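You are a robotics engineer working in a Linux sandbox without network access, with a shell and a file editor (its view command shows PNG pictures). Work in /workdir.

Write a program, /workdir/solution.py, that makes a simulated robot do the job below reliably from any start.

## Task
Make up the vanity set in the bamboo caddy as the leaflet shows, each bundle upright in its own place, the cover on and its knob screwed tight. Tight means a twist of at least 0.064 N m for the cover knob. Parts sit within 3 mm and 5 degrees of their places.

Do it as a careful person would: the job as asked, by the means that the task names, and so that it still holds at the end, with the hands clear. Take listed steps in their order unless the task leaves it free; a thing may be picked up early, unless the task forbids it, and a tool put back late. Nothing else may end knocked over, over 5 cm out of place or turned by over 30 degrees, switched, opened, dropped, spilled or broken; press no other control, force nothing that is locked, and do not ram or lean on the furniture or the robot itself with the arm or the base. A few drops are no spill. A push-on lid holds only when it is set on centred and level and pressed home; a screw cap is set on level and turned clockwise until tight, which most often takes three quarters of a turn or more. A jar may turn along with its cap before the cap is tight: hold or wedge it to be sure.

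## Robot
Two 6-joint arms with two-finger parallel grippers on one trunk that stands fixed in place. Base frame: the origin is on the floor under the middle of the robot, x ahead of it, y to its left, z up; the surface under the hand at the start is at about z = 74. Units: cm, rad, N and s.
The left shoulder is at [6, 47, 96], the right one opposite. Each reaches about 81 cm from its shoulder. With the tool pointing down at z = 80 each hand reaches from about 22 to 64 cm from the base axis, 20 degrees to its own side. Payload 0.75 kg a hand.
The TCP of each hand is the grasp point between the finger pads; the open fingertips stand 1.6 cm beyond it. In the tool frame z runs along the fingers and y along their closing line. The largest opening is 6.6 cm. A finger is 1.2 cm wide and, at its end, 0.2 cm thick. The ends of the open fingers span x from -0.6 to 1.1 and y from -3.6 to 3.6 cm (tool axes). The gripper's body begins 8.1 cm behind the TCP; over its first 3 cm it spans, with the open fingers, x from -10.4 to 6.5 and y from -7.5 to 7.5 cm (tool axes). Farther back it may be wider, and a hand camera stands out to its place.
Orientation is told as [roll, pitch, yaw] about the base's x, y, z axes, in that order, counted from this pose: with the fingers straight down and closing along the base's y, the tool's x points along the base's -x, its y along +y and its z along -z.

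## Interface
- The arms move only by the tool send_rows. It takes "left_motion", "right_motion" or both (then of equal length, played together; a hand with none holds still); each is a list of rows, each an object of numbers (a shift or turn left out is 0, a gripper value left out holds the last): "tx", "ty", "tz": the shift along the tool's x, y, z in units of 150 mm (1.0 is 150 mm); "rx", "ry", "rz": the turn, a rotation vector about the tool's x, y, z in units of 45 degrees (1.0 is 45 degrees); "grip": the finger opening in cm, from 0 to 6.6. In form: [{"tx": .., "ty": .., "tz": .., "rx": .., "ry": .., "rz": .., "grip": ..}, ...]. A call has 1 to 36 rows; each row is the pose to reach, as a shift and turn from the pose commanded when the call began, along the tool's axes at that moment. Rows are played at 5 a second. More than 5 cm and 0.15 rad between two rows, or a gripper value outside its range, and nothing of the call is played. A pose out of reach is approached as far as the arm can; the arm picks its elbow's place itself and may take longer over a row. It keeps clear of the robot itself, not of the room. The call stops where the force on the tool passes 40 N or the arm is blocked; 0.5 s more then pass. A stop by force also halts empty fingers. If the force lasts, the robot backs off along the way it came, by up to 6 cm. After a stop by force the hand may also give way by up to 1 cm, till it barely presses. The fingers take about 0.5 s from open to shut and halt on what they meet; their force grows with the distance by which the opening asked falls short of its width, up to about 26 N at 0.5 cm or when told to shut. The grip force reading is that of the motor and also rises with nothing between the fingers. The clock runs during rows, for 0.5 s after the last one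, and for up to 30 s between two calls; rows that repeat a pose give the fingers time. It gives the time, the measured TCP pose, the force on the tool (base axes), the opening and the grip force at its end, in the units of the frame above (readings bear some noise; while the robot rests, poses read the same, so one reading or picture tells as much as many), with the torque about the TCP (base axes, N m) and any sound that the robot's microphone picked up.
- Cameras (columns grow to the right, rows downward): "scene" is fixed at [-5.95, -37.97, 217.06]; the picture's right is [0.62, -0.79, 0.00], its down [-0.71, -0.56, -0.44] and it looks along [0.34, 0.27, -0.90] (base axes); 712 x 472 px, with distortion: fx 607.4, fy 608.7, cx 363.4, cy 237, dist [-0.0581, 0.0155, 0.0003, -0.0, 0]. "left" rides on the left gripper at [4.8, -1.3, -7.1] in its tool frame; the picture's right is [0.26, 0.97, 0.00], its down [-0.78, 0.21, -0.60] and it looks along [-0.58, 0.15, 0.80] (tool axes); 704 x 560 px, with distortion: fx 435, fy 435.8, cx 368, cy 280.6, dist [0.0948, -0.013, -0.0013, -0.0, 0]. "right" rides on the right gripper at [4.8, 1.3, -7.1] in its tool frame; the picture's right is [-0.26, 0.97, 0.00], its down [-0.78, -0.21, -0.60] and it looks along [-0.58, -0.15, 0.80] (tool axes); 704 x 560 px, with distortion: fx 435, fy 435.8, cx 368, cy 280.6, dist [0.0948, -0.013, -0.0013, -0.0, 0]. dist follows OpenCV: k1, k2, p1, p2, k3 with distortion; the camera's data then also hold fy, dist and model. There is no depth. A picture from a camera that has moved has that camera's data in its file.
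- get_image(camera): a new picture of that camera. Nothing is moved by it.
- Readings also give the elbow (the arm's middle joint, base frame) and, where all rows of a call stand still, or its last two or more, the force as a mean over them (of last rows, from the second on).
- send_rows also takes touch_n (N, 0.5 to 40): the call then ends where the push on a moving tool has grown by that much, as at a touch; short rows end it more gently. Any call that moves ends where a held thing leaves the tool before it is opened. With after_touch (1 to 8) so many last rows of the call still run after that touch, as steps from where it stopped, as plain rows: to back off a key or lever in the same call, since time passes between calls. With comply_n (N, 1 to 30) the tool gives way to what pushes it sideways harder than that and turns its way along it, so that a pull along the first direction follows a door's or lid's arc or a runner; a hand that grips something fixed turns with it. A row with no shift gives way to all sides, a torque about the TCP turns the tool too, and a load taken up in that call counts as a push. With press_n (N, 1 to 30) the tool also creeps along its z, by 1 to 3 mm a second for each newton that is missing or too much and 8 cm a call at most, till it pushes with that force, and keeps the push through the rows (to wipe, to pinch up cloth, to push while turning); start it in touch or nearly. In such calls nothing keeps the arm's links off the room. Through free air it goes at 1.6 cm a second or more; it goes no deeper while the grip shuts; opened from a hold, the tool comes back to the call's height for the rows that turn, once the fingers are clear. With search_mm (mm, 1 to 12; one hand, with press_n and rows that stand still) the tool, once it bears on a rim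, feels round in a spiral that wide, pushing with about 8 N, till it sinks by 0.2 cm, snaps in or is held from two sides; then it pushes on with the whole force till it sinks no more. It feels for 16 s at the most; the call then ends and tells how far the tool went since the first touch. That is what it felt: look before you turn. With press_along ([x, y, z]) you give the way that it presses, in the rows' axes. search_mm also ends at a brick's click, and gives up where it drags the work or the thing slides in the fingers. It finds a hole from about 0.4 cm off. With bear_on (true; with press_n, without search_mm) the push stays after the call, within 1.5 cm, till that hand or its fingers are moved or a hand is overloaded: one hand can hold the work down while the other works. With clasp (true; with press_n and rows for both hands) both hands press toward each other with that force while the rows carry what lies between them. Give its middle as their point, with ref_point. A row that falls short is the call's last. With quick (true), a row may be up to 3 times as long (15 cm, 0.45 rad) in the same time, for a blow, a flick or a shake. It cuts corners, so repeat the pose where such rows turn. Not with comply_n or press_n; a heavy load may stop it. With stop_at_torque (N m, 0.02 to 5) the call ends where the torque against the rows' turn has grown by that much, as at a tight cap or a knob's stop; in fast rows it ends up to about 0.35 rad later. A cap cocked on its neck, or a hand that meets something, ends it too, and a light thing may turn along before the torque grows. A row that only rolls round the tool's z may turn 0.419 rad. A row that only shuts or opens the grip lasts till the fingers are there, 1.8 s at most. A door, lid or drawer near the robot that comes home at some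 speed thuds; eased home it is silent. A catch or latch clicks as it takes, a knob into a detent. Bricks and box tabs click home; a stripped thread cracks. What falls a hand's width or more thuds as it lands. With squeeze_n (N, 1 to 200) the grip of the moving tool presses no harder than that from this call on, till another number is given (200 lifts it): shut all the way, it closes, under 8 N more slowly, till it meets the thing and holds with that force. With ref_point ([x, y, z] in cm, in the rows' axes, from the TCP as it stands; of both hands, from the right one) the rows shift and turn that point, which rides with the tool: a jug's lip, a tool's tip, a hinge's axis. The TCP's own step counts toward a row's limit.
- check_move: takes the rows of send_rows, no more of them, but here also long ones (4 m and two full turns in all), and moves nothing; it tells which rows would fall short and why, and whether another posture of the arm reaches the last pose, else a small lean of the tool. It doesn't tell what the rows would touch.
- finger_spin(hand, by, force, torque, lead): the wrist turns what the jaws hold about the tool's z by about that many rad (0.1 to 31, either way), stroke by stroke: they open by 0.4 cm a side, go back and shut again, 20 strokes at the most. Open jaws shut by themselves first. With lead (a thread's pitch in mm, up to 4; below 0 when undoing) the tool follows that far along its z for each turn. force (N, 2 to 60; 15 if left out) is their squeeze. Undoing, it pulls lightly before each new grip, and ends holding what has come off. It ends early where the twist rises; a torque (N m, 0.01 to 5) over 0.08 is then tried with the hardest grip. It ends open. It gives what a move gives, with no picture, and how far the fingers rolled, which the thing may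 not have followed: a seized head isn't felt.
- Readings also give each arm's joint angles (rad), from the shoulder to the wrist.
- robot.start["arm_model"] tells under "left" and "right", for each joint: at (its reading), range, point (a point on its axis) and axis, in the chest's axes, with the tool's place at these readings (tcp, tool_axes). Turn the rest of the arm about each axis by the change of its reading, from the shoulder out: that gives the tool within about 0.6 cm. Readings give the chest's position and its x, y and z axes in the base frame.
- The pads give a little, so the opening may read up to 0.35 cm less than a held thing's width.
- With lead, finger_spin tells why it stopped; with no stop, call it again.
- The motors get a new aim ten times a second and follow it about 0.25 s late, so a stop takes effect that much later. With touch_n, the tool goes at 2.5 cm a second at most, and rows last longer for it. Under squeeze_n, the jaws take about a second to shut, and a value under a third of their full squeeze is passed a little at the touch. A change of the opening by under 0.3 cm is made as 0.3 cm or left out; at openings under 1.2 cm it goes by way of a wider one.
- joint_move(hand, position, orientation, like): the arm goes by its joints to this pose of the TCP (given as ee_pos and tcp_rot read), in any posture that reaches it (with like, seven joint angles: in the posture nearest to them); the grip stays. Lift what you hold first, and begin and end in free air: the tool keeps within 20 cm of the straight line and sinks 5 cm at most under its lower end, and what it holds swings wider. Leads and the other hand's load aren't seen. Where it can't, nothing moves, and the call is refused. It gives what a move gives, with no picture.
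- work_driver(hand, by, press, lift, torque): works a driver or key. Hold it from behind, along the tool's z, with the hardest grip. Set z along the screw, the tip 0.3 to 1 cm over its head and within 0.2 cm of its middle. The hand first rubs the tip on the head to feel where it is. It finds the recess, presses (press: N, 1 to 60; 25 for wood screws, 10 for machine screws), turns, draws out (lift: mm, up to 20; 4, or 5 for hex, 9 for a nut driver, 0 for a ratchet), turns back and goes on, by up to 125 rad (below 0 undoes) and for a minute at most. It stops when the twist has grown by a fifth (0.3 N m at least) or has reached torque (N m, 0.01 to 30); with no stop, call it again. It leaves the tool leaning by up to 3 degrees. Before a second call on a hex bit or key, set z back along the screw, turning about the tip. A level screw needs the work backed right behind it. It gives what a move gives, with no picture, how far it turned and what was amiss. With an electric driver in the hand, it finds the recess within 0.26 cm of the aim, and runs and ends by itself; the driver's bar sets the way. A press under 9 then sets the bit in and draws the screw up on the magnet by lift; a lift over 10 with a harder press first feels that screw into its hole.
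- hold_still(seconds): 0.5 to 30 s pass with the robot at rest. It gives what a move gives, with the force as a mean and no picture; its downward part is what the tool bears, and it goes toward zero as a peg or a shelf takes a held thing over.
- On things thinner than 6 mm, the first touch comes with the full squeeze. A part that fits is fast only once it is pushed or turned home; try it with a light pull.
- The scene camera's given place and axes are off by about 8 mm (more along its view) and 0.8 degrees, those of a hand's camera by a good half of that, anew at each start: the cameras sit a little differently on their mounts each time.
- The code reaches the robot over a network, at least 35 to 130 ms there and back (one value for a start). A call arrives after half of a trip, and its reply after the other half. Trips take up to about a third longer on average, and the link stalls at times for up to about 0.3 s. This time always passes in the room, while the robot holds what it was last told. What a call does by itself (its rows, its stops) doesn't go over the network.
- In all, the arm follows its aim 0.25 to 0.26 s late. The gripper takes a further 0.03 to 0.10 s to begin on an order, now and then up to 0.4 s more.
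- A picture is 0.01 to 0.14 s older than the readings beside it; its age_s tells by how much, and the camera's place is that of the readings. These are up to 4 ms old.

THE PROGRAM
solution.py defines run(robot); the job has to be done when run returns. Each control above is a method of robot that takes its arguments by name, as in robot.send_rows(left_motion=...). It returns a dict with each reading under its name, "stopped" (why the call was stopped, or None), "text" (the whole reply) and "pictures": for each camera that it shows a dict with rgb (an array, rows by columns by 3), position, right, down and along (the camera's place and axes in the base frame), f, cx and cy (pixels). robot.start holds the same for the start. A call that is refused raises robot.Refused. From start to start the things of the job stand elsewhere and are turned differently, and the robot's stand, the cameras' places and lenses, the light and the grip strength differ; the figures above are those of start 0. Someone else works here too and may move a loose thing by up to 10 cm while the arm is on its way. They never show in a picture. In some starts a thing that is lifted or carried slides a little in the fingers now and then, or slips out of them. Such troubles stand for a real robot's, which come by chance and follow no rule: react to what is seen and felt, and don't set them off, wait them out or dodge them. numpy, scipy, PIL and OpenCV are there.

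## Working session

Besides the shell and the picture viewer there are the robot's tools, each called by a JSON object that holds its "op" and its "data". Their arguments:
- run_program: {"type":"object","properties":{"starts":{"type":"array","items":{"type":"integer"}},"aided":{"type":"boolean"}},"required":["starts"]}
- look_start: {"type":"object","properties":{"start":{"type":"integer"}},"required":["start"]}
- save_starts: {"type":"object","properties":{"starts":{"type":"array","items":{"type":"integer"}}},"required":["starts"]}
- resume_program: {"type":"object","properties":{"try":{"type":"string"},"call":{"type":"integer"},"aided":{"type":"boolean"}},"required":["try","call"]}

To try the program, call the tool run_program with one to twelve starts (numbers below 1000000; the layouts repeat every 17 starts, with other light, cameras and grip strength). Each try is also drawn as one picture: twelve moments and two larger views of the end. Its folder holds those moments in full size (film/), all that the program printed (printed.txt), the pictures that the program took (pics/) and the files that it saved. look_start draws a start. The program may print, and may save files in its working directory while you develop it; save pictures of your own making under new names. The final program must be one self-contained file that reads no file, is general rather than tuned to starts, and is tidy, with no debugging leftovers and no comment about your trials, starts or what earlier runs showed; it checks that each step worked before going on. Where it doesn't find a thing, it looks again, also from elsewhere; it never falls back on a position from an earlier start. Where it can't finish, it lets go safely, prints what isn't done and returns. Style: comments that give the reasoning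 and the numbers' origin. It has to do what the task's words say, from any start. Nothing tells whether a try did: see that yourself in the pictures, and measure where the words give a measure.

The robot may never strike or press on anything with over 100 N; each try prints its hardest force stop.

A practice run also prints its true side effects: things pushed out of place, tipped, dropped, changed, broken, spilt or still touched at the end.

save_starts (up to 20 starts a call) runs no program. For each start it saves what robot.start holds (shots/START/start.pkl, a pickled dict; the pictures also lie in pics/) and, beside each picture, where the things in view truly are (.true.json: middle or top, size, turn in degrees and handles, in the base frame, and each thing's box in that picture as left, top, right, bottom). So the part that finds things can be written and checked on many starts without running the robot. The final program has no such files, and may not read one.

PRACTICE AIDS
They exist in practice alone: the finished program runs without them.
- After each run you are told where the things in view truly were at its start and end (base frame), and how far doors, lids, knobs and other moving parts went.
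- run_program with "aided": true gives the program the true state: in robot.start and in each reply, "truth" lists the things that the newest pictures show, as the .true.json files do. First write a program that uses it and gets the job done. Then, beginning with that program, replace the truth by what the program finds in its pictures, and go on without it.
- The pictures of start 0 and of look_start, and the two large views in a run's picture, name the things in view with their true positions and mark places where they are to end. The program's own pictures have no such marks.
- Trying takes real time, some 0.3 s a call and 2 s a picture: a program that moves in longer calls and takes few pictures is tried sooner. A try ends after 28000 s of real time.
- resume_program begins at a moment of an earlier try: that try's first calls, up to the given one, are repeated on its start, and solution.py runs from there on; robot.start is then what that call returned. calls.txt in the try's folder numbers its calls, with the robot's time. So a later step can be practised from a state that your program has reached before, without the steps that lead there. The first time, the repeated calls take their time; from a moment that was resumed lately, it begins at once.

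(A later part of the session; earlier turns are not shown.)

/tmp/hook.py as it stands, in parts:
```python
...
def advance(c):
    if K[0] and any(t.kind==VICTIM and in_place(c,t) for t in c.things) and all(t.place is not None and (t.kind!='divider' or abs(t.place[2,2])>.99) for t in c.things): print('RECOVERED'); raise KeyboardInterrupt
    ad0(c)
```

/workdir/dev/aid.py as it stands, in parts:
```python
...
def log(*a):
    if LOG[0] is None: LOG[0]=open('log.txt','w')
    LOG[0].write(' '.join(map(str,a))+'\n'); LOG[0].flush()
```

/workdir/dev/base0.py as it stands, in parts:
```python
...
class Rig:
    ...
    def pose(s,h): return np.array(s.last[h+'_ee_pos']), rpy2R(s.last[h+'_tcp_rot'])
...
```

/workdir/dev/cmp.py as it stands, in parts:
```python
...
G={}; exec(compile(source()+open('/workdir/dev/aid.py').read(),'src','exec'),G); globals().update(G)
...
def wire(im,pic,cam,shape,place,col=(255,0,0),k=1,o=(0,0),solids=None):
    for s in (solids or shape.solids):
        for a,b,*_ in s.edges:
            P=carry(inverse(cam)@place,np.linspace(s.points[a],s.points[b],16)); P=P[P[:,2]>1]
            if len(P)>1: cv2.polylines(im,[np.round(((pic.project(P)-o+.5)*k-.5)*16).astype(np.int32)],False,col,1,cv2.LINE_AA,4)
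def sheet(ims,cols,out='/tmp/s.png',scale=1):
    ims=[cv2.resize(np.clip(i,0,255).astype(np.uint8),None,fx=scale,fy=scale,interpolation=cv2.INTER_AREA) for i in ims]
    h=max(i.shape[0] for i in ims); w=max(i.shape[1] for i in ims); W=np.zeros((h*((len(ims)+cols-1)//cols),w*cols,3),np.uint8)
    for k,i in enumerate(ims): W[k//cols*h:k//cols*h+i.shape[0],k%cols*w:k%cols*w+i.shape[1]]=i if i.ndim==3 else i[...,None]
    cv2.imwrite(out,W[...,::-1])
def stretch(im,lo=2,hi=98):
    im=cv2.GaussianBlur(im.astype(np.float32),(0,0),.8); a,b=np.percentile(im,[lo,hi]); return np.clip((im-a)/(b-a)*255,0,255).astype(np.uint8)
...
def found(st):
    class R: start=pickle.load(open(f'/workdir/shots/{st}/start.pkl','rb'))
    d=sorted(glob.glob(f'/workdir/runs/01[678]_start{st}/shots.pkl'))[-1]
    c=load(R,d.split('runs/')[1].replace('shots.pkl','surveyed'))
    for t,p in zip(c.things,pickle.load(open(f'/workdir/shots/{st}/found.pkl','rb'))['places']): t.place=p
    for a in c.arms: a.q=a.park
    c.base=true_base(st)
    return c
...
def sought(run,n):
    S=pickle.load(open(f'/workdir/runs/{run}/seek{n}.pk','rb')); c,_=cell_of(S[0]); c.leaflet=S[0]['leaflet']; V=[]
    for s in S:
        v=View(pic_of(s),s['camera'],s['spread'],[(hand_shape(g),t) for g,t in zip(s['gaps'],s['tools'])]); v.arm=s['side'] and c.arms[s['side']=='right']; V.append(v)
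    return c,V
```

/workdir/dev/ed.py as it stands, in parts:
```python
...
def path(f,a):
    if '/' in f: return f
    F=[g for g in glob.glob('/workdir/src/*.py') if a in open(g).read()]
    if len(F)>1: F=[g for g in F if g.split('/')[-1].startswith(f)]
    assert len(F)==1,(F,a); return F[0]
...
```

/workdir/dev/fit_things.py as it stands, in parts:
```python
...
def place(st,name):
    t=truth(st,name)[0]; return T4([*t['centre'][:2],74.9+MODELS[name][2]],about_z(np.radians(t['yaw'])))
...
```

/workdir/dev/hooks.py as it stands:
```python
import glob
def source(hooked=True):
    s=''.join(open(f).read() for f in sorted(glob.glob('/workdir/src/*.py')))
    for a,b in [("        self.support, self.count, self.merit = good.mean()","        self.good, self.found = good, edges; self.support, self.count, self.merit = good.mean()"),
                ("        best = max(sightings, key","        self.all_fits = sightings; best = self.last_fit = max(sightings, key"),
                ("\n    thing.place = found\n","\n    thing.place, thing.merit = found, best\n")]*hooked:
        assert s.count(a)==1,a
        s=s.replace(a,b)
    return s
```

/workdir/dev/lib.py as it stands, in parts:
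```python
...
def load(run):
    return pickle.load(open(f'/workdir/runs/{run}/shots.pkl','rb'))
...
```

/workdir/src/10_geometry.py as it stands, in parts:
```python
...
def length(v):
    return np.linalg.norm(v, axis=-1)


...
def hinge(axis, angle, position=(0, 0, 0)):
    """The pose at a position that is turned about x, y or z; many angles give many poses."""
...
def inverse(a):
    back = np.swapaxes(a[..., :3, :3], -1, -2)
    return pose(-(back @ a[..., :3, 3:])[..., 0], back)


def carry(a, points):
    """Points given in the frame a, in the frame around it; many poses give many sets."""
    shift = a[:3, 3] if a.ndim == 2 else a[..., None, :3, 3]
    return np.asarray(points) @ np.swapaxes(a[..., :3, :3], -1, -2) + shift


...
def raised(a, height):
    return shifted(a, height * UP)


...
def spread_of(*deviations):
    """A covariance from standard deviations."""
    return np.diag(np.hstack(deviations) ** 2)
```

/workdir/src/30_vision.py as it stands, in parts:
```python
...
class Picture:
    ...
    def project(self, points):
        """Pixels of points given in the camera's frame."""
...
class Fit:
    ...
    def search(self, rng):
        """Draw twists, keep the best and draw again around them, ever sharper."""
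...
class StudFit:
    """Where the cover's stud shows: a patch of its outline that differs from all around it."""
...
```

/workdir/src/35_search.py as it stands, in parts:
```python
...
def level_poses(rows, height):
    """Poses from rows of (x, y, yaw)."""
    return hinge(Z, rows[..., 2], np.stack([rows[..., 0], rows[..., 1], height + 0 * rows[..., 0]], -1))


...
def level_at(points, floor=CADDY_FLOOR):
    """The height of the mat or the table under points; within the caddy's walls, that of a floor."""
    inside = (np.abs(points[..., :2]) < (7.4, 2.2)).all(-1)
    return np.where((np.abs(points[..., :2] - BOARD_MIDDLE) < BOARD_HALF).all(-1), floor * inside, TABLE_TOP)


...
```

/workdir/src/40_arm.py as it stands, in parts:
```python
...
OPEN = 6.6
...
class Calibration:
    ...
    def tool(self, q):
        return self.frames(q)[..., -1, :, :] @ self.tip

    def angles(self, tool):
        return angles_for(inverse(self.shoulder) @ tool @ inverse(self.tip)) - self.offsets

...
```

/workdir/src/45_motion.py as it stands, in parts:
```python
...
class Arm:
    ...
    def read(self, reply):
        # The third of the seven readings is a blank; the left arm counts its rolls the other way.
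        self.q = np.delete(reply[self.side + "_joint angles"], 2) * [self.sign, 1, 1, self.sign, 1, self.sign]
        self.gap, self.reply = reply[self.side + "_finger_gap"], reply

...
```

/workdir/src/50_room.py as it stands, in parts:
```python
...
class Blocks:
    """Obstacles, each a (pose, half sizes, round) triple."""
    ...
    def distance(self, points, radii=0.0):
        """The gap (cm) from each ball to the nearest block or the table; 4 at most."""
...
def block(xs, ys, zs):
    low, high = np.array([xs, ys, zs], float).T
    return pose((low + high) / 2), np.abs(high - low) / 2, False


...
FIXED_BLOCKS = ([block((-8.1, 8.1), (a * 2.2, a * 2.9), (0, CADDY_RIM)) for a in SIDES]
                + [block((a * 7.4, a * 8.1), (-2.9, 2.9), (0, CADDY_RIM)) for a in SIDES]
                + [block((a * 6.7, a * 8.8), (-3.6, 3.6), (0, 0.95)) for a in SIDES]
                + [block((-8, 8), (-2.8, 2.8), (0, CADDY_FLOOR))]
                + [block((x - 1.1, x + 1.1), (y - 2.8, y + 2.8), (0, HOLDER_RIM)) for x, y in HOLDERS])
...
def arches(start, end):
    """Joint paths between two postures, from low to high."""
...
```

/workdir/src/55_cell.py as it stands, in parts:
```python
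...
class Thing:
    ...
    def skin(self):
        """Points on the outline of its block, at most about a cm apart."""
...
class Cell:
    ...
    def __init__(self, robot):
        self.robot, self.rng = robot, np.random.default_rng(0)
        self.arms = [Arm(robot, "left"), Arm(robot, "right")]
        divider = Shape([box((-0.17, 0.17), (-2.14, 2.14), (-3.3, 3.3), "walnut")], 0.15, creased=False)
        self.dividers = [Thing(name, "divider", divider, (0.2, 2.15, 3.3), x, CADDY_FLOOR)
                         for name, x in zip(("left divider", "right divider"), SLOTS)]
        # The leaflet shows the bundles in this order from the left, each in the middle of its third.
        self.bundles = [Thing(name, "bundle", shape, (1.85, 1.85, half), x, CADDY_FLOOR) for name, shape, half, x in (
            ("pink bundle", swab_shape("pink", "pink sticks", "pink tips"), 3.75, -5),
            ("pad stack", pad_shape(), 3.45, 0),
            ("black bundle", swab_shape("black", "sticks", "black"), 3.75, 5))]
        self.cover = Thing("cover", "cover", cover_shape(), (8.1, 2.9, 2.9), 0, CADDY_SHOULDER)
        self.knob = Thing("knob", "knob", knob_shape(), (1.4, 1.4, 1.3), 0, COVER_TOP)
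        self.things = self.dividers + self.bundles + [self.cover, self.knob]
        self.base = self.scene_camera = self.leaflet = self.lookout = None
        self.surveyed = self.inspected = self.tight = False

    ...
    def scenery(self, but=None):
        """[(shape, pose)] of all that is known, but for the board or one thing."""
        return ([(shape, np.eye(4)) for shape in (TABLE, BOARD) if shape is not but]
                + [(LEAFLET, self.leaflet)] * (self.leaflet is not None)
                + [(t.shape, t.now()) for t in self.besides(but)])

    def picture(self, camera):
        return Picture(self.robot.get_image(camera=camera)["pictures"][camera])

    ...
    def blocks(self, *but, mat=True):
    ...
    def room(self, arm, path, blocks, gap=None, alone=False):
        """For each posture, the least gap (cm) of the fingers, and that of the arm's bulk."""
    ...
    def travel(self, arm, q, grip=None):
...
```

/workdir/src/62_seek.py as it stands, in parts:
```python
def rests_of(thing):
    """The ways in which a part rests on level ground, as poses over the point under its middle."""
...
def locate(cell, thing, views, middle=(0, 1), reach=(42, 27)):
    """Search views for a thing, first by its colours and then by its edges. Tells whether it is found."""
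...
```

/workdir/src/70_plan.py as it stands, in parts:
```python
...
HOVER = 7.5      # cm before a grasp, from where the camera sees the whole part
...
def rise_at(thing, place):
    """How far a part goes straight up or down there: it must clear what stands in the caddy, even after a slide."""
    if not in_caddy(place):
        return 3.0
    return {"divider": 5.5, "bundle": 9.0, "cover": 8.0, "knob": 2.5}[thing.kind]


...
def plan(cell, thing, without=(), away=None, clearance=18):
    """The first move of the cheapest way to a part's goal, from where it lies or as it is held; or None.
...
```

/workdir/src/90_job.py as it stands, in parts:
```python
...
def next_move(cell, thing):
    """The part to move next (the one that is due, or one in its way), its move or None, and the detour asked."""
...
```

```bash
cd /workdir; cat dev/t20.py | cut -c1-220; sed -n '28,35p' dev/trace.py | cut -c1-240; ls runs/*/seek*.pk | wc -l; python3 - <<'E'
import sys; sys.path.insert(0,'dev')
from cmp import *
for f,p in (('runs/069_start170127/seek362.pk',(11.77,-2.85,3.3)),('runs/069_start170134/seek280.pk',(0,21.7,1.9))):
    import os
    print(sorted(os.path.basename(x) for x in glob.glob(os.path.dirname(f)+'/seek*')))
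E
```

```text
import sys,time,os; sys.path.insert(0,'/workdir/dev')
from cmp import *
for run in sys.argv[1:]:
    N=sorted(int(os.path.basename(f)[4:-3]) for f in glob.glob(f'/workdir/runs/{run}/seek*.pk'))
    for n in N[1:4]:
        c,V=sought(run,n); t=[t for t in c.things if t.place is None]
        if not t: continue
        t=t[0]; r=locate(c,t,V,*([(8,5),(16,16)] if len(V)<8 else []))
        print(run,n,len(V),r and (t.place[:3,3],t.place[2,:3],round(t.merit,2)),flush=True)
        G[name]=g
    def desc(c,t,m,*a):
        if m is None: return 'NONE'
        return f'{m.arm.side} {m.cost:.1f} w{m.grasp.width} '+' '.join(f"{np.degrees(np.arccos(-P[2,2])):.0f}{'u' if P[2,0]>0 else 'd'}" for P in (m.start@m.grasp.tool,m.end@m.grasp.tool))+(' goal' if m.final else ' stop '+show(m.end))
    def loc(c,t,r,_,views,*a):
        if not r or t.last is not None or t is c.cover:
            c.shots=[]; [keep(c,v,'seek') for v in views]; pickle.dump(c.shots,open(f'seek{c.robot.n}.pk','wb')); c.shots=[]
        return f'{getattr(t,"merit",0):.2f} '+(show(t.place) if r else 'LOST')
358
['seek281.pk', 'seek36.pk', 'seek381.pk', 'seek403.pk', 'seek427.pk', 'seek444.pk', 'seek472.pk']
['seek275.pk', 'seek300.pk', 'seek315.pk', 'seek335.pk', 'seek34.pk', 'seek355.pk', 'seek383.pk']
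```

```bash
cd /workdir; export OMP_NUM_THREADS=1 OPENBLAS_NUM_THREADS=1; nproc; grep -n "def sought" -A10 dev/cmp.py | cut -c1-220; cat > dev/covseek.py <<'E'
import sys,re,os,time; sys.path.insert(0,'/workdir/dev')
from cmp import *
def cases():
    out=[]
    for d in sorted(glob.glob('/workdir/runs/*')):
        if not os.path.exists(d+'/log.txt'): continue
        N=sorted(int(os.path.basename(f)[4:-3]) for f in glob.glob(d+'/seek*.pk'))
        L=open(d+'/log.txt').read()
        for m in re.finditer(r'== seek cover #(\d+)',L):
            n0=int(m.group(1)); rest=L[m.end():]
            e=re.search(r'== advance[^#]*#(\d+)',rest); n1=int(e.group(1)) if e else 1e9
            t=re.search(r'#\d+ cover .*\| true \[(.*?)\] tilt (-?\d+) yaw (-?\d+)',rest)
            if not t: continue
            for n in N:
                if n0<n<=n1: out.append((os.path.basename(d),n,np.array(t.group(1).split(),float),int(t.group(2)),int(t.group(3))))
    return out
if __name__=='__main__':
    C=cases(); k,m=map(int,sys.argv[1:3])
    for run,n,p,tilt,yaw in C[k::m]:
        if len(sys.argv)>3 and not any(s in run for s in sys.argv[3:]): continue
        try: c,V=sought(run,n)
        except Exception as e: print(run,n,'ERR',e); continue
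        t=c.cover; t.place=None; t0=time.time(); r=locate(c,t,V,*([p[:2]+(3,-3),(16,16)] if len(V)<8 else []))
        if r:
            mid=carry(t.place,(0,0,.5)); et=np.degrees(np.arccos(t.place[2,2])); bad=length(mid-p)>1.2 or abs(et-tilt)>15
            print(run[:3],run[9:],n,len(V),'true',p.round(1),tilt,'| d%.1f'%length(t.place[:3,3]-p),'tilt %.0f'%et,'m%.2f'%t.merit,'BAD'*int(bad),'%.0fs'%(time.time()-t0),flush=True)
        else: print(run[:3],run[9:],n,len(V),'true',p.round(1),tilt,'| LOST',flush=True)
E
(timeout 560 python3 dev/covseek.py 0 2 > /tmp/a.txt 2>&1 & timeout 560 python3 dev/covseek.py 1 2 > /tmp/b.txt 2>&1; wait); sort /tmp/a.txt /tmp/b.txt | sed 's/  */ /g'
```

```text
1
74:def sought(run,n):
75-    S=pickle.load(open(f'/workdir/runs/{run}/seek{n}.pk','rb')); c,_=cell_of(S[0]); c.leaflet=S[0]['leaflet']; V=[]
76-    for s in S:
77-        v=View(pic_of(s),s['camera'],s['spread'],[(hand_shape(g),t) for g,t in zip(s['gaps'],s['tools'])]); v.arm=s['side'] and c.arms[s['side']=='right']; V.append(v)
78-    return c,V
030 46 290 5 true [2.9 7.3 2.4] 90 | d0.8 tilt 90 m0.57 9s
030 46 416 5 true [2.9 7.3 2.4] 90 | d0.9 tilt 90 m0.64 9s
043 76 280 5 true [ 5.4 -8.9 2.9] 0 | d0.1 tilt 0 m0.63 8s
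044 101 378 5 true [-1.4 12.6 2.9] 0 | d0.1 tilt 0 m0.54 8s
044 82 174 5 true [-1.6 12.5 2.9] 0 | d0.1 tilt 0 m0.54 9s
050 170013 316 5 true [13.6 14.7 2.9] 0 | d0.1 tilt 0 m0.55 8s
059 170074 316 5 true [-18.2 7.4 2.9] 0 | d0.2 tilt 0 m0.52 8s
065 170100 114 5 true [ 7.3 16.7 2.3] 141 | d1.8 tilt 143 m0.43 BAD 8s
065 170100 130 5 true [ 7.3 16.7 2.3] 141 | d1.8 tilt 144 m0.40 BAD 9s
065 170100 153 5 true [ 7.3 16.7 2.3] 141 | d1.7 tilt 142 m0.45 BAD 9s
065 170100 168 5 true [ 7.3 16.7 2.3] 141 | d1.7 tilt 144 m0.40 BAD 10s
065 170100 191 5 true [ 7.3 16.7 2.3] 141 | d1.2 tilt 142 m0.40 9s
065 170100 214 5 true [ 7.3 16.7 2.3] 141 | d2.2 tilt 144 m0.47 BAD 9s
065 170100 237 5 true [ 7.3 16.7 2.3] 141 | d0.6 tilt 25 m0.33 BAD 9s
065 170100 264 5 true [ 8. 20.9 1.5] 90 | d0.7 tilt 90 m0.54 9s
065 170100 293 5 true [ 12.6 -10.6 2.9] 0 | d0.2 tilt 0 m0.63 9s
069 170125 277 5 true [-12.6 12.4 2.9] 0 | d0.1 tilt 0 m0.59 9s
069 170126 276 5 true [-3.5 9.6 2.9] 0 | d0.2 tilt 0 m0.59 9s
069 170127 281 5 true [11.8 -2.8 3.3] 134 | d1.0 tilt 44 m0.52 BAD 9s
069 170127 381 5 true [11.8 -2.8 3.3] 134 | d1.2 tilt 140 m0.49 9s
069 170127 403 5 true [11.8 -2.8 3.3] 134 | d1.1 tilt 42 m0.46 BAD 9s
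069 170127 427 5 true [11.8 -2.8 3.3] 134 | d0.5 tilt 49 m0.36 BAD 9s
069 170128 439 5 true [ 10.1 -10. 2.9] 0 | d0.0 tilt 0 m0.63 9s
069 170129 281 5 true [ 2.5 24.3 1.5] 90 | d0.8 tilt 88 m0.61 6s
069 170129 313 15 true [ 2.5 24.3 1.5] 90 | d0.8 tilt 91 m0.57 12s
069 170130 273 5 true [-6.2 8.7 2.9] 0 | d0.0 tilt 0 m0.64 9s
069 170131 454 5 true [14.4 12.2 3.6] 10 | d0.2 tilt 5 m0.53 9s
069 170132 291 5 true [5.7 8.6 2.9] 0 | d0.0 tilt 0 m0.58 9s
069 170133 198 5 true [-4.4 12.4 2.9] 0 | d0.1 tilt 0 m0.50 9s
069 170134 275 5 true [ 0. 21.7 1.9] 160 | d2.0 tilt 11 m0.45 BAD 8s
069 170134 300 5 true [ 0. 21.7 1.9] 160 | d4.1 tilt 2 m0.36 BAD 8s
069 170134 315 5 true [ 0. 21.7 1.9] 160 | d1.9 tilt 23 m0.41 BAD 8s
069 170134 335 5 true [ 0. 21.7 1.9] 160 | d1.9 tilt 6 m0.34 BAD 8s
069 170134 355 5 true [ 0. 21.7 1.9] 160 | d1.5 tilt 11 m0.35 BAD 9s
069 170134 383 5 true [ 0. 21.7 1.9] 160 | d0.8 tilt 8 m0.35 BAD 9s
```

```bash
cd /workdir; grep -n "^def glides" -A14 src/*.py | cut -d- -f3-; grep -n "^def arches" -A18 src/*.py | cut -d- -f3-; sed -n '/== take left divider/,/== take right divider/p' runs/069_start170131/log.txt | grep -v '^     #\|^WALK' | sed 's/B[01]\.[0-9] //g;s/  */ /g;s/left divider//' | cut -c1-135 | head -75
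```

```text
src/50_room.py:86:def glides(arm, start, end):
    """Joint paths between two tool poses that stay low: straight, or around an end of the caddy."""
    for x, spin in [(0, 0), *product((20.5 * arm.sign, -20.5 * arm.sign), (0, 0.5, -0.5))]:
        tools = between(start, end, (0, 1 / 3, 2 / 3, 1, 1))
        if x:
            tools[1:3] = hinge(Z, spin, [(x, y, 0) for y in tools[::4, 1, 3]]) @ pose(axes=tools[1:3, :3, :3])
            tools[1:4, 2, 3] = end[2, 3] + 1.2  # over the knob
        path = np.vstack([arm.straight(b, a) for a, b in zip(tools, tools[1:])])
        if within_range(path, 0.05).all() and np.abs(np.diff(path, axis=0)).max() < 0.5:
            yield path
src/50_room.py:77:def arches(start, end):
    """Joint paths between two postures, from low to high."""
    for height in (0, 0.05, 0.1, 0.16, 0.24, 0.35, 0.5):
        for arch in height * np.array([(0, -1, 0, 0, 0, 0), (0, -1.6, 1.1, 0, 0.5, 0)])[:1 + (height > 0)]:
            corners = [start, start + arch, end + arch, end]
            yield np.vstack([np.linspace(a, b, int(np.abs(b - a) @ [40, 40, 30, 15, 15, 8]) + 2)
                             for a, b in zip(corners, corners[1:])])


def glides(arm, start, end):
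    """Joint paths between two tool poses that stay low: straight, or around an end of the caddy."""
    for x, spin in [(0, 0), *product((20.5 * arm.sign, -20.5 * arm.sign), (0, 0.5, -0.5))]:
        tools = between(start, end, (0, 1 / 3, 2 / 3, 1, 1))
        if x:
            tools[1:3] = hinge(Z, spin, [(x, y, 0) for y in tools[::4, 1, 3]]) @ pose(axes=tools[1:3, :3, :3])
            tools[1:4, 2, 3] = end[2, 3] + 1.2  # over the knob
        path = np.vstack([arm.straight(b, a) for a, b in zip(tools, tools[1:])])
        if within_range(path, 0.05).all() and np.abs(np.diff(path, axis=0)).max() < 0.5:
            yield path
== take  #65 t180
v001 #67 left ok0 T70/0.91 d0.03/1 [15.01 4.99 3.58] tilt(-0.3,-0.3) yaw 0.0 | true [15.08 4.92 3.6 ] tilt 0 yaw 0
v002 #69 left ok0 T75/0.89 d0.03/0 [15. 5. 3.56] tilt(-0.1,-0.3) yaw 0.0 | true [15.08 4.92 3.6 ] tilt 0 yaw 0
== put  #74 t200
v003 #78 left ok1 T94/0.81 T115/0.64 d0.17/1 [-2.56 0.25 10.18] tilt(-0.6,-1.0) yaw -0.3 | true [-2.49 0.23 10.2 ] tilt 1 yaw -1
== insert_divider  #78 t210
v004 #83 left ok0 T110/0.75 T113/0.69 d0.02/0 [-2.42 -0.48 8.21] tilt(-0.3,-11.6) yaw 0.1 | true [-2.43 -0.47 8.3 ] tilt 11 yaw 0
!! the  catches
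v005 #94 left ok1 T125/0.72 T91/0.55 d0.17/4 [-2.28 -0.41 9.18] tilt(3.0,-6.4) yaw 1.2 | true [-2.22 -0.28 9.2 ] tilt 7 yaw 0
v006 #99 left ok1 T102/0.79 T109/0.89 d0.08/1 [-2.58 0.06 9.76] tilt(0.4,-0.1) yaw -1.3 | true [-2.6 0.04 9.7 ] tilt 0 yaw -2
== insert_divider  #99 t245
v007 #104 left ok0 T115/0.74 T113/0.81 d0.04/1 [-2.6 -0.51 8.08] tilt(0.1,-10.9) yaw -0.4 | true [-2.63 -0.56 8.1 ] tilt 11 yaw 0
!! the  catches
v008 #117 left ok2 T108/0.90 T125/0.66 d0.25/2 [-2.28 -0.12 9.02] tilt(-0.7,-7.5) yaw 0.2 | true [-2.41 -0.17 9.3 ] tilt 6 yaw 0
v009 #122 left ok0 T94/0.85 T117/0.92 d0.33/4 [14.56 4.51 6.6 ] tilt(3.3,2.7) yaw 0.3 | true [14.65 4.44 6.6 ] tilt 4 yaw 0
== set_down  #122 t286
v010 #126 left ok0 T70/0.71 T113/0.73 d0.10/1 [15.03 5.13 4.59] tilt(1.2,0.2) yaw -0.2 | true [15.08 5.02 4.7 ] tilt 0 yaw 0
!! the  does not go down
v011 #129 left ok0 T95/0.75 T115/0.80 d0.05/1 [14.82 5.05 6.4 ] tilt(1.6,1.0) yaw -0.2 | true [14.98 4.92 6.4 ] tilt 0 yaw 0
v012 #134 left ok2 T109/0.78 T97/0.48 d0.11/1 [14.94 4.99 6.41] tilt(1.3,0.3) yaw -0.0 | true [15.08 5.02 6.5 ] tilt 2 yaw 0
== set_down  #134 t307
v013 #140 left ok0 T69/0.71 T91/0.69 d0.12/2 [14.94 5.13 4.74] tilt(2.0,0.7) yaw -1.5 | true [15.19 5.21 4.9 ] tilt 3 yaw 0
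!! the  does not go down
v014 #143 left ok1 T81/0.80 T106/0.46 d0.32/6 [15.22 5.4 6.56] tilt(-3.1,-2.5) yaw -0.5 | true [15.2 5.31 6.6 ] tilt 3 yaw -1
v015 #148 left ok2 T107/0.82 T103/0.55 d0.10/2 [14.78 5.07 6.77] tilt(1.7,0.3) yaw 0.2 | true [14.88 5.03 6.8 ] tilt 0 yaw 0
== set_down  #148 t330
v016 #153 left ok0 T84/0.61 T113/0.62 d0.05/1 [14.95 5.06 4.66] tilt(0.8,0.7) yaw -0.2 | true [15.08 5.02 4.7 ] tilt 1 yaw 0
!! the  does not go down
== recover #154 t338
== put  #154 t338
v017 #159 left ok0 T82/0.98 T112/0.49 d0.17/3 [15.19 5.16 6.4 ] tilt(-1.8,-1.1) yaw -0.4 | true [15.18 5.01 6.4 ] tilt 2 yaw -1
== set_down  #159 t352
v018 #164 left ok0 T54/0.93 T110/0.65 d0.06/1 [15.02 4.94 4.28] tilt(0.6,1.0) yaw 0.1 | true [15.17 4.81 4.3 ] tilt 1 yaw 0
v019 #167 left ok0 T47/0.94 T114/0.65 d0.04/1 [14.93 5. 3.55] tilt(0.6,0.5) yaw 0.0 | true [14.98 4.92 3.6 ] tilt 1 yaw 0
== seen_at_rest  #169 t366
v020 #171 left ok0 T70/0.97 T106/0.67 d0.06/0 [14.98 5.03 3.59] tilt(0.2,0.1) yaw 0.0 | true [15.08 4.92 3.6 ] tilt 0 yaw 0
== advance #171 t366
== next_move  #171 t366
 ->  right 2.0 w4.3 30u 30u goal
== take  #171 t366
v021 #174 left ok0 T72/0.93 d0.03/0 [14.97 5.03 3.57] tilt(0.3,-0.0) yaw 0.3 | true [15.08 4.92 3.6 ] tilt 0 yaw 0
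v022 #176 left ok0 T108/0.63 d0.02/0 [14.97 5.04 3.55] tilt(0.4,-0.0) yaw 0.3 | true [15.08 4.92 3.6 ] tilt 0 yaw 0
== put  #182 t387
v023 #186 left ok1 T85/0.89 T115/0.75 d0.07/2 [-2.66 -0.01 9.84] tilt(-1.0,1.0) yaw -0.4 | true [-2.6 0.04 9.8 ] tilt 1 yaw -1
== insert_divider  #186 t395
v024 #191 left ok0 T112/0.73 T116/0.59 d0.02/0 [-2.47 -0.58 8.21] tilt(-0.3,-11.3) yaw 0.3 | true [-2.43 -0.57 8.3 ] tilt 11 yaw 0
v025 #200 left ok2 T113/0.71 T75/0.88 d0.11/3 [-2.5 -0.05 6.04] tilt(2.5,-1.4) yaw 0.8 | true [-2.41 -0.07 6.1 ] tilt 3 yaw 0
v026 #205 left ok0 T37/0.81 T81/0.57 d0.11/1 [-2.29 0.01 3.9 ] tilt(-1.2,-1.3) yaw 0.9 | true [-2.41 -0.07 3.9 ] tilt 1 yaw 0
== seen_at_rest  #208 t427
v027 #210 left ok0 T56/0.96 T56/0.88 d0.21/0 [-2.5 0.01 3.85] tilt(-0.0,-0.1) yaw 0.1 | true [-2.4 0.03 3.9 ] tilt 0 yaw 0
== advance #210 t427
== next_move right divider #210 t427
 -> right divider right 1.2 w4.3 20u 20u goal
== take right divider #210 t427
```

```bash
cd /workdir; export OMP_NUM_THREADS=1 OPENBLAS_NUM_THREADS=1; sed -n '/== take knob/,/== seek knob/p' runs/069_start170127/log.txt | cut -c1-130 | sed 's/  */ /g' | head -28; grep -n "^def load" -A16 dev/aid.py | cut -c1-200; sed -n '/    def room/,/    def first_clear/p' src/55_cell.py; sed -n 1,40p dev/drops.py | cut -c1-200
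```

```text
== take knob #449 t1021
 #450 l n16 q2 2.10 lag[ 3 2 -4 -7 -5 11] F[ 4. -1. 1.] M-0.05 gap 6.60 [-33.07 -14.49 27.16] 
 #451 r n24 q2 1.48 lag[-5 -5 9 2 1 5] F[-4. -2. 1.] M0.03 gap 4.59 [22.27 -0.47 7.6 ] 
v086 #452 knob ok0 B0.8 T154/0.90 d0.08/0 [17.65 -0.61 1.28] tilt(-0.1,-0.0) yaw 1.3 | true [17.73 -0.66 1.3 ] tilt 0 yaw -53
 #453 r n8 q2 1.44 lag[-6 -6 9 1 2 1] F[-3. -2. 1.] M-0.01 gap 4.59 [20.42 -0.48 5.3 ] 
v087 #454 knob ok0 B0.8 T168/0.89 d0.02/0 [17.63 -0.6 1.27] tilt(-0.2,0.1) yaw 1.6 | true [17.73 -0.66 1.3 ] tilt 0 yaw -53
 #455 r n6 q2 1.42 lag[-5 -9 13 7 -1 -4] F[-2. -2. 2.] M0.01 gap 4.59 [19.59 -0.52 4.43] 
 #456 r n9 q2 1.36 lag[-4 -6 7 -4 4 -8] F[-3. -3. 1.] M0.05 gap 4.59 [17.59 -0.62 1.71] 
 #457 r n3 q2 1.36 lag[-2 -4 3 1 2 2] F[-3. -2. 5.] M0.03 gap 2.69 [17.39 -0.56 1.76] 
 #458 r n2 q2 1.36 lag[-2 -4 3 1 2 2] F[-2. -2. 5.] M0.08 gap 2.69 [17.39 -0.56 1.76] 
 #459 r n9 q2 1.36 lag[ -4 21 -2 4 -5 -10] F[ 5. 3. -2.] M0.0 gap 2.69 [17.55 -0.48 4.24] tilt(-0.1,0.3) yaw 0.8 
== put knob #459 t1048
!! no clear way for the right arm
== recover #459 t1048
== put knob #459 t1048
 #460 r n13 q2 1.35 lag[0 0 0 0 0 0] F[-1. 1. 1.] M-0.02 gap 2.69 [17.44 -0.35 1.2 ] tilt(0.1,0.1) yaw 1.1 stopped in row 1
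 #461 r n3 q2 1.35 lag[ 0 0 0 -10 7 10] F[-3. -2. 1.] M0.01 gap 4.18 [17.52 -0.51 1.57] 
 #462 r n13 q2 1.45 lag[12 20 -7 6 -3 1] F[ 4. 2. -3.] M-0.03 gap 4.18 [21.62 -0.41 7.84] 
== advance #462 t1058
== seek knob #462 t1058
== take knob #477 t1097
 #478 l n15 q2 2.10 lag[-6 8 -8 -6 -9 6] F[ 2. -2. 0.] M0.03 gap 6.60 [-32.79 -14.4 27.11] 
 #479 r n22 q2 1.51 lag[ 1 -13 8 -3 1 6] F[-3. -2. 1.] M0.03 gap 4.59 [22.21 -0.35 7.7 ] 
v091 #480 knob ok0 B0.9 T155/0.80 d0.02/0 [17.6 -0.36 1.29] tilt(0.0,0.0) yaw -0.8 | true [17.66 -0.35 1.3 ] tilt 0 yaw -50
 #481 r n8 q2 1.47 lag[ -1 -11 7 0 1 9] F[-4. -2. 1.] M0.0 gap 4.59 [20.42 -0.28 5.23] 
v092 #482 knob ok0 B0.7 T156/0.80 d0.01/0 [17.6 -0.36 1.28] tilt(0.1,0.1) yaw -0.7 | true [17.66 -0.35 1.3 ] tilt 0 yaw -50
 #483 r n6 q2 1.46 lag[ -1 -14 12 2 -2 10] F[-3. -2. 2.] M0.03 gap 4.59 [19.69 -0.34 4.31] 
 #484 r n9 q2 1.40 lag[ 0 -14 11 0 -2 6] F[-4. -2. 2.] M0.04 gap 4.59 [17.61 -0.35 1.71] 
31:def load(robot,path):
32-    d=pickle.load(open('/workdir/runs/'+path+'.ck','rb')); robot.n=d['n']; c=Cell(robot); c.base=d['base']; c.tbase=d.get('tbase',c.base); c.leaflet=d['leaflet']; c.scene_camera=d.get('scene'); c.s
33-    for a,e in zip(c.arms,d['arms']):
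34-        a.model=Calibration(np.eye(4),np.eye(4)); a.model.__dict__.update(e['model']); a.friction.__dict__.update(e['fr'] if e['fr']['state'].ndim==1 else {}); a.command=e['command']
35-    for t,e in zip(c.things,d['things']):
36-        t.place,t.last,t.held,t.grasp=e['place'],e.get('last'),e['held'],e.get('grasp') and Grasp(*e['grasp']); t.holder=None if e['holder'] is None else c.arms[e['holder']]
37-        if t.holder: t.holder.load=t
38-    if d.get('capped'): c.tight=d['tight']; c.knob.bearer=c.cover; c.cover.cap=knob_shape(c.knob.held[2,3]); c.cover.grasps=[g for g in c.cover.grasps if not by_stud(g)]
39-    return c
40-def show(P):
41-    return f"{P[:3,3]} tilt({np.degrees(P[0,2]*np.sign(P[2,2])):.1f},{np.degrees(P[1,2]*np.sign(P[2,2])):.1f}) yaw {(np.degrees(np.arctan2(P[1,1],P[0,1])))%180-90:.1f}"
42-def true_of(c,t):
43-    T=[u for u in (c.robot.truth or []) if NAMES.get(t.name,'divider') in u['name']]
44-    if not T: return 'no truth'
45-    u=min(T,key=lambda u:length(carry(c.tbase,u['centre'])-t.now()[:3,3]))
46-    return f"true {carry(c.tbase,u['centre'])-(0,0,.5*(t is c.cover))} tilt {u['tilt']} yaw {u['yaw']+np.degrees(np.arctan2(c.tbase[1,0],c.tbase[0,0])):.0f}"
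47-LOG=[None]
    def room(self, arm, path, blocks, gap=None, alone=False):
        """For each posture, the least gap (cm) of the fingers, and that of the arm's bulk."""
        gap = arm.gap if gap is None else gap
        centres, radii = arm_balls(arm, path, gap)
        fingers = blocks.distance(carry(arm.model.tool(path), finger_points(round(gap, 1)))).min(-1)
        # The robot guards its body by its own readings, so it has to be clear by those as well.
        hand = np.vstack([hand_balls(gap, arm.sign), [(0, side * (gap / 2 + 0.5), 0, 1.3) for side in SIDES]])
        told = carry(arm.shoulder @ chain(path)[..., -1, :, :], hand[:, :3])
        bulk = np.minimum(blocks.distance(centres, radii).min(-1), BODY.distance(told, hand[:, 3]).min(-1))
        if alone:
            return fingers, bulk
        other = self.other(arm)
        others, other_radii = arm_balls(other, other.q, OPEN)
        apart = (length(centres[..., None, :] - others) - radii[:, None] - other_radii).min((-1, -2))
        # The fingers stand 6 cm out from the balls, on either hand.
        return fingers, np.minimum(bulk, apart - 9)

    def first_clear(self, arm, paths, margin, load, held, **options):
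"""drops.py kind seeds : share of dropped poses with a plan"""
import sys,time; sys.path.insert(0,'/workdir/dev')
from cmp import *
def dropped(seed,kind):
    rng=np.random.default_rng(seed); c=found(seed%17)
    k={'c':5,'k':6,'b':2+seed%3,'d':seed%2}[kind]; t=c.things[k]
    for u in c.things[:k]: u.place=u.goal.copy()
    B=Blocks(FIXED_BLOCKS+[u.block() for u in c.things if u is not t]+[(c.leaflet@pose((0,0,-3)),LEAFLET_HALF+(.5,1,3.3),False)])
    R=rests_of(t); r=rng.choice([0,2,2,3]) if kind=='c' else rng.integers(len(R)); P0=t.place
    for i in range(3000):
        yaw=np.arctan2(P0[1,0],P0[0,0])+rng.normal(0,.3)+np.pi*rng.integers(2) if kind=='c' else rng.uniform(0,6.3)
        row=np.r_[P0[:2,3]*rng.uniform(.3,1)+rng.normal(0,3,2),yaw]; P=level_poses(row,level_at(row))@R[r]; K=carry(P,t.skin())
        if level_at(row)<=0 and level_at(K).max()<=level_at(row) and B.distance(K+(0,0,.3)*(K[:,2:]<-.6)).min()>.05: break
    t.place=P; return c,t,r
if __name__=='__main__':
  for seed in map(int,sys.argv[2:]):
    c,t,r=dropped(seed,sys.argv[1]); P=t.place; t0=time.time()
    out=[P[:2,3].round(0)]; rng=np.random.default_rng(seed); res='NONE'
    for k in range(6):
        if next_move(c,t)[1]: res='ok'; break
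        p=k<5 and best_push(c,t)
        if not p: break
        t.place=hinge(Z,rng.normal(0,.08),p[0][:3,3])@pose(axes=p[0][:3,:3]); out.append(t.place[:2,3].round(0))
    print(res,r,'seed',seed,*out,'%.0fs'%(time.time()-t0),flush=True)
```

```bash
cd /workdir; export OMP_NUM_THREADS=1 OPENBLAS_NUM_THREADS=1; cat > dev/ways.py <<'E'
"""ways.py kind seeds : parts dropped close to the caddy: is there a route for each planned move?"""
import sys,time; sys.path.insert(0,'/workdir/dev')
from cmp import *
def dropped(seed,kind):
    rng=np.random.default_rng(seed); c=found(seed%17)
    k={'c':5,'k':6,'b':2+seed%3,'d':seed%2}[kind]; t=c.things[k]
    for u in c.things[:k]: u.place=u.goal.copy()
    B=Blocks(FIXED_BLOCKS+[u.block() for u in c.things if u is not t])
    R=rests_of(t); r=rng.choice([0,0,2]) if kind=='c' else 0 if kind=='d' else rng.integers(len(R))
    for i in range(9000):
        row=np.r_[rng.uniform(-20,20),rng.uniform(-11,12),rng.uniform(0,6.3)]; P=level_poses(row,level_at(row))@R[r]; K=carry(P,t.skin())
        if level_at(row)<=0 and level_at(K).max()<=level_at(row) and .05<B.distance(K).min()<2: break
    t.place=P; return c,t,r
def way(c,a,q):
    got=[]; a.follow=lambda path,step,grip=None: got.append((path,step))
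    try: c.travel(a,q)
    except Trouble: return 'NONE'
    path,step=got[0]; room=np.minimum(*c.room(a,path,c.blocks(a.load))); return f'{step}/{room[0]:.1f}/{room.min():.1f}'
for kind in sys.argv[1]:
  n=bad=0
  for seed in range(int(sys.argv[2])):
    c,t,r=dropped(seed,kind); m=plan(c,t)
    if not m: continue
    for a in c.arms: a.q=a.park; a.gap=OPEN
    a=m.arm; t.place=m.start; tool=m.start@m.grasp.tool
    w1=way(c,a,a.model.angles(tool@pose((0,0,-HOVER))))
    a.q=a.model.angles(raised(tool,rise_at(t,t.place))); a.gap=m.grasp.width; t.held,t.grasp,t.holder,a.load=inverse(m.grasp.tool),m.grasp,a,t
    w2=way(c,a,a.model.angles(raised(m.end,rise_at(t,m.end))@m.grasp.tool)); n+=1
    if 'NONE' in w1+w2 or w1[:2]=='1.' and w1[:3]!='1.5' or w2[:3] in('1.0',): bad+='NONE' in w1+w2; print(kind,seed,r,t.place[:2,3].round(0),'cost %.1f'%m.cost,w1,w2,flush=True)
  print(kind,'planned',n,'no way',bad,flush=True)
E
timeout 570 python3 dev/ways.py kbdc 40
```

```text
k planned 35 no way 0
b 14 0 [-6.  5.] cost 0.1 3.6/4.0/4.0 NONE
b planned 40 no way 1
d 13 0 [-10.  -9.] cost 9.9 3.6/4.0/3.5 NONE
d 37 0 [-12.  -5.] cost 11.0 3.6/4.0/3.9 NONE
d planned 33 no way 2
c planned 39 no way 0
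```

```bash
cd /workdir; export OMP_NUM_THREADS=1 OPENBLAS_NUM_THREADS=1; cat > /tmp/w2.py <<'E'
import sys; sys.argv=['','','0']; exec(open('/workdir/dev/ways.py').read())
def cases():
    for kind,seed in (('b',14),('d',13),('d',37)):
        c,t,r=dropped(seed,kind); yield c,t,plan(c,t)
    class R: start=pickle.load(open(f'/workdir/shots/{170127%17}/start.pkl','rb'))
    c=load(R,'069_start170127/at449'); t,m,_=next_move(c,c.cover); yield c,t,m
for c,t,m in cases():
    for a in c.arms: a.q=a.park; a.gap=OPEN
    a=m.arm; t.place=m.start; tool=m.start@m.grasp.tool
    a.q=a.model.angles(raised(tool,rise_at(t,t.place))); a.gap=m.grasp.width; t.held,t.grasp,t.holder,a.load=inverse(m.grasp.tool),m.grasp,a,t
    q=a.model.angles(raised(m.end,rise_at(t,m.end))@m.grasp.tool); print(t.name,m.end[:3,3],a.q,q,way(c,a,q))
    for p in list(arches(a.q,q))[3::3]:
        B=c.blocks(t); T=a.model.tool(p); f,b=c.room(a,p,B); l=B.distance(carry(T@t.held,t.skin())).min(-1); r=np.minimum(np.minimum(f,b),l); i=r.argmin()
        print('  ',len(p),r[:7].round(1),'min',i,np.round([f[i],b[i],l[i]],1),r[-4:].round(1))
E
python3 /tmp/w2.py
```

```text
black bundle [5.   0.   4.35] [-0.77  0.58  1.46  0.17  0.99 -0.75] [-0.9   0.67  1.09 -0.08  1.27  0.71] NONE
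   51 [ 0.4  0.2 -0.   1.1  2.3  2.3  2.5] min 2 [ 4.  4. -0.] [4.  4.  3.8 2.4]
   77 [0.4 0.2 0.1 0.3 0.8 0.8 0.7] min 2 [2.5 4.  0.1] [3.6 3.2 2.8 2.4]
   73 [0.4 0.3 0.  0.8 2.  2.8 3.5] min 2 [3.9 4.  0. ] [4.  4.  3.7 2.4]
   149 [0.4 0.2 0.1 0.3 0.8 0.8 0.7] min 2 [2.5 4.  0.1] [3.6 3.2 2.8 2.4]
right divider [21.   5.   3.6] [1.17 1.06 0.78 0.04 0.74 0.01] [0.34 0.63 1.86 1.53 0.9  0.83] NONE
   125 [0.6 0.7 0.7 1.  2.7 2.7 2.6] min 31 [ 1.3  4.  -0.2] [2.4 2.2 2.5 1.8]
   151 [0.6 0.6 0.6 0.5 0.5 0.5 0.5] min 5 [2.7 4.  0.5] [3.3 2.8 2.3 1.8]
   147 [0.6 0.7 0.7 0.8 2.2 3.8 4. ] min 0 [2.2 3.7 0.6] [2.3 2.2 2.5 1.8]
   223 [0.6 0.6 0.6 0.5 0.5 0.5 0.5] min 5 [2.7 4.  0.5] [3.3 2.8 2.3 1.8]
right divider [  0.   -10.     0.47] [-0.83  0.64  1.54  0.06  0.96  2.57] [-1.06  0.83  1.16  0.06  1.15  0.51] NONE
   59 [1.3 1.  1.7 2.9 3.5 3.5 3.5] min 1 [1.5 4.  1. ] [4.  4.  4.  3.3]
   85 [1.3 1.4 1.6 1.7 1.5 1.3 1.2] min 11 [3.7 4.  0.7] [4.  4.  3.8 3.3]
   81 [1.3 1.  1.5 2.6 3.4 3.8 4. ] min 1 [1.5 4.  1. ] [4.  4.  4.  3.3]
   157 [1.3 1.4 1.6 1.7 1.5 1.3 1.2] min 11 [3.7 4.  0.7] [4.  4.  3.8 3.3]
knob [ -6.  -10.    1.3] [ 0.59  0.78  1.38  0.85  0.79 -1.64] [ 1.15  1.02  0.9   0.02  0.51 -0.01] NONE
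   87 [0.4 0.3 1.1 1.9 2.8 2.8 2.6] min 26 [ 0.5  4.  -0.5] [4. 4. 4. 3.]
   113 [0.4 0.4 0.3 0.6 0.9 1.3 1.7] min 2 [1.4 4.  0.3] [4.  4.  3.6 3. ]
   109 [0.4 0.2 1.  1.8 2.6 3.4 4. ] min 1 [1.4 4.  0.2] [4. 4. 4. 3.]
   185 [0.4 0.4 0.3 0.6 0.9 1.3 1.7] min 2 [1.4 4.  0.3] [4.  4.  3.6 3. ]
```

```bash
cd /workdir; export OMP_NUM_THREADS=1 OPENBLAS_NUM_THREADS=1; cat > /tmp/v.py <<'E'
import sys; sys.path.insert(0,'/workdir/dev')
from cmp import *
import cmp
ims=[]
su=G['side_up']
def side(cell,cover,views):
    for P in cover.place@hinge(X,np.arange(4)*np.pi/2):
        print('  tilt %.0f'%np.degrees(np.arccos(P[2,2])),P[:3,3],[np.round([StudFit(v.picture,v.camera,P,cell.scenery(cover)+v.hands,spread_of([s]*3,[.01]*3)).support for v in views if v.arm],2) for s in (.15,.4)])
    return su(cell,cover,views)
G['side_up']=side
for run,n,p in (('069_start170127',281,(11.8,-2.8,3.3)),('069_start170134',275,(0,21.7,1.9))):
    c,V=sought(run,n); t=c.cover; t.place=None; locate(c,t,V,np.array(p[:2])+3,(16,16))
    for v in V[1:]:
        u=v.picture.project(carry(inverse(v.camera),np.array(p))).astype(int); o=np.clip(u-160,0,np.array(v.picture.size)-320)
        im=stretch(v.picture.rgb[o[1]:o[1]+320,o[0]:o[0]+320]).copy(); wire(im,v.picture,v.camera,t.shape,t.place,o=o); ims.append(im)
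sheet(ims,4)
E
python3 /tmp/v.py
```

```text
  tilt 104 [11.6  -2.85  2.25] [array([0.19, 0.11, 0.07, 0.19], dtype=float32), array([0.28, 0.34, 0.37, 0.24], dtype=float32)]
  tilt 165 [11.6  -2.85  2.25] [array([0., 0., 0., 0.]), array([0., 0., 0., 0.])]
  tilt 76 [11.6  -2.85  2.25] [array([ 0.05,  0.  , -0.01,  0.1 ], dtype=float32), array([0.08, 0.11, 0.07, 0.14], dtype=float32)]
  tilt 15 [11.6  -2.85  2.25] [array([0.03, 0.17, 0.06, 0.16], dtype=float32), array([0.24, 0.22, 0.36, 0.17], dtype=float32)]
  tilt 100 [-1.13 19.71  1.88] [array([0.01, 0.  , 0.06, 0.01]), array([0.56, 0.  , 0.35, 0.43])]
  tilt 170 [-1.13 19.71  1.88] [array([0., 0., 0., 0.]), array([0., 0., 0., 0.])]
  tilt 80 [-1.13 19.71  1.88] [array([ 0.01, -0.02,  0.01, -0.01], dtype=float32), array([0.56, 0.57, 0.01, 0.05], dtype=float32)]
  tilt 10 [-1.13 19.71  1.88] [array([0.16, 0.  , 0.  , 0.  ]), array([0.59, 0.  , 0.  , 0.  ])]
```

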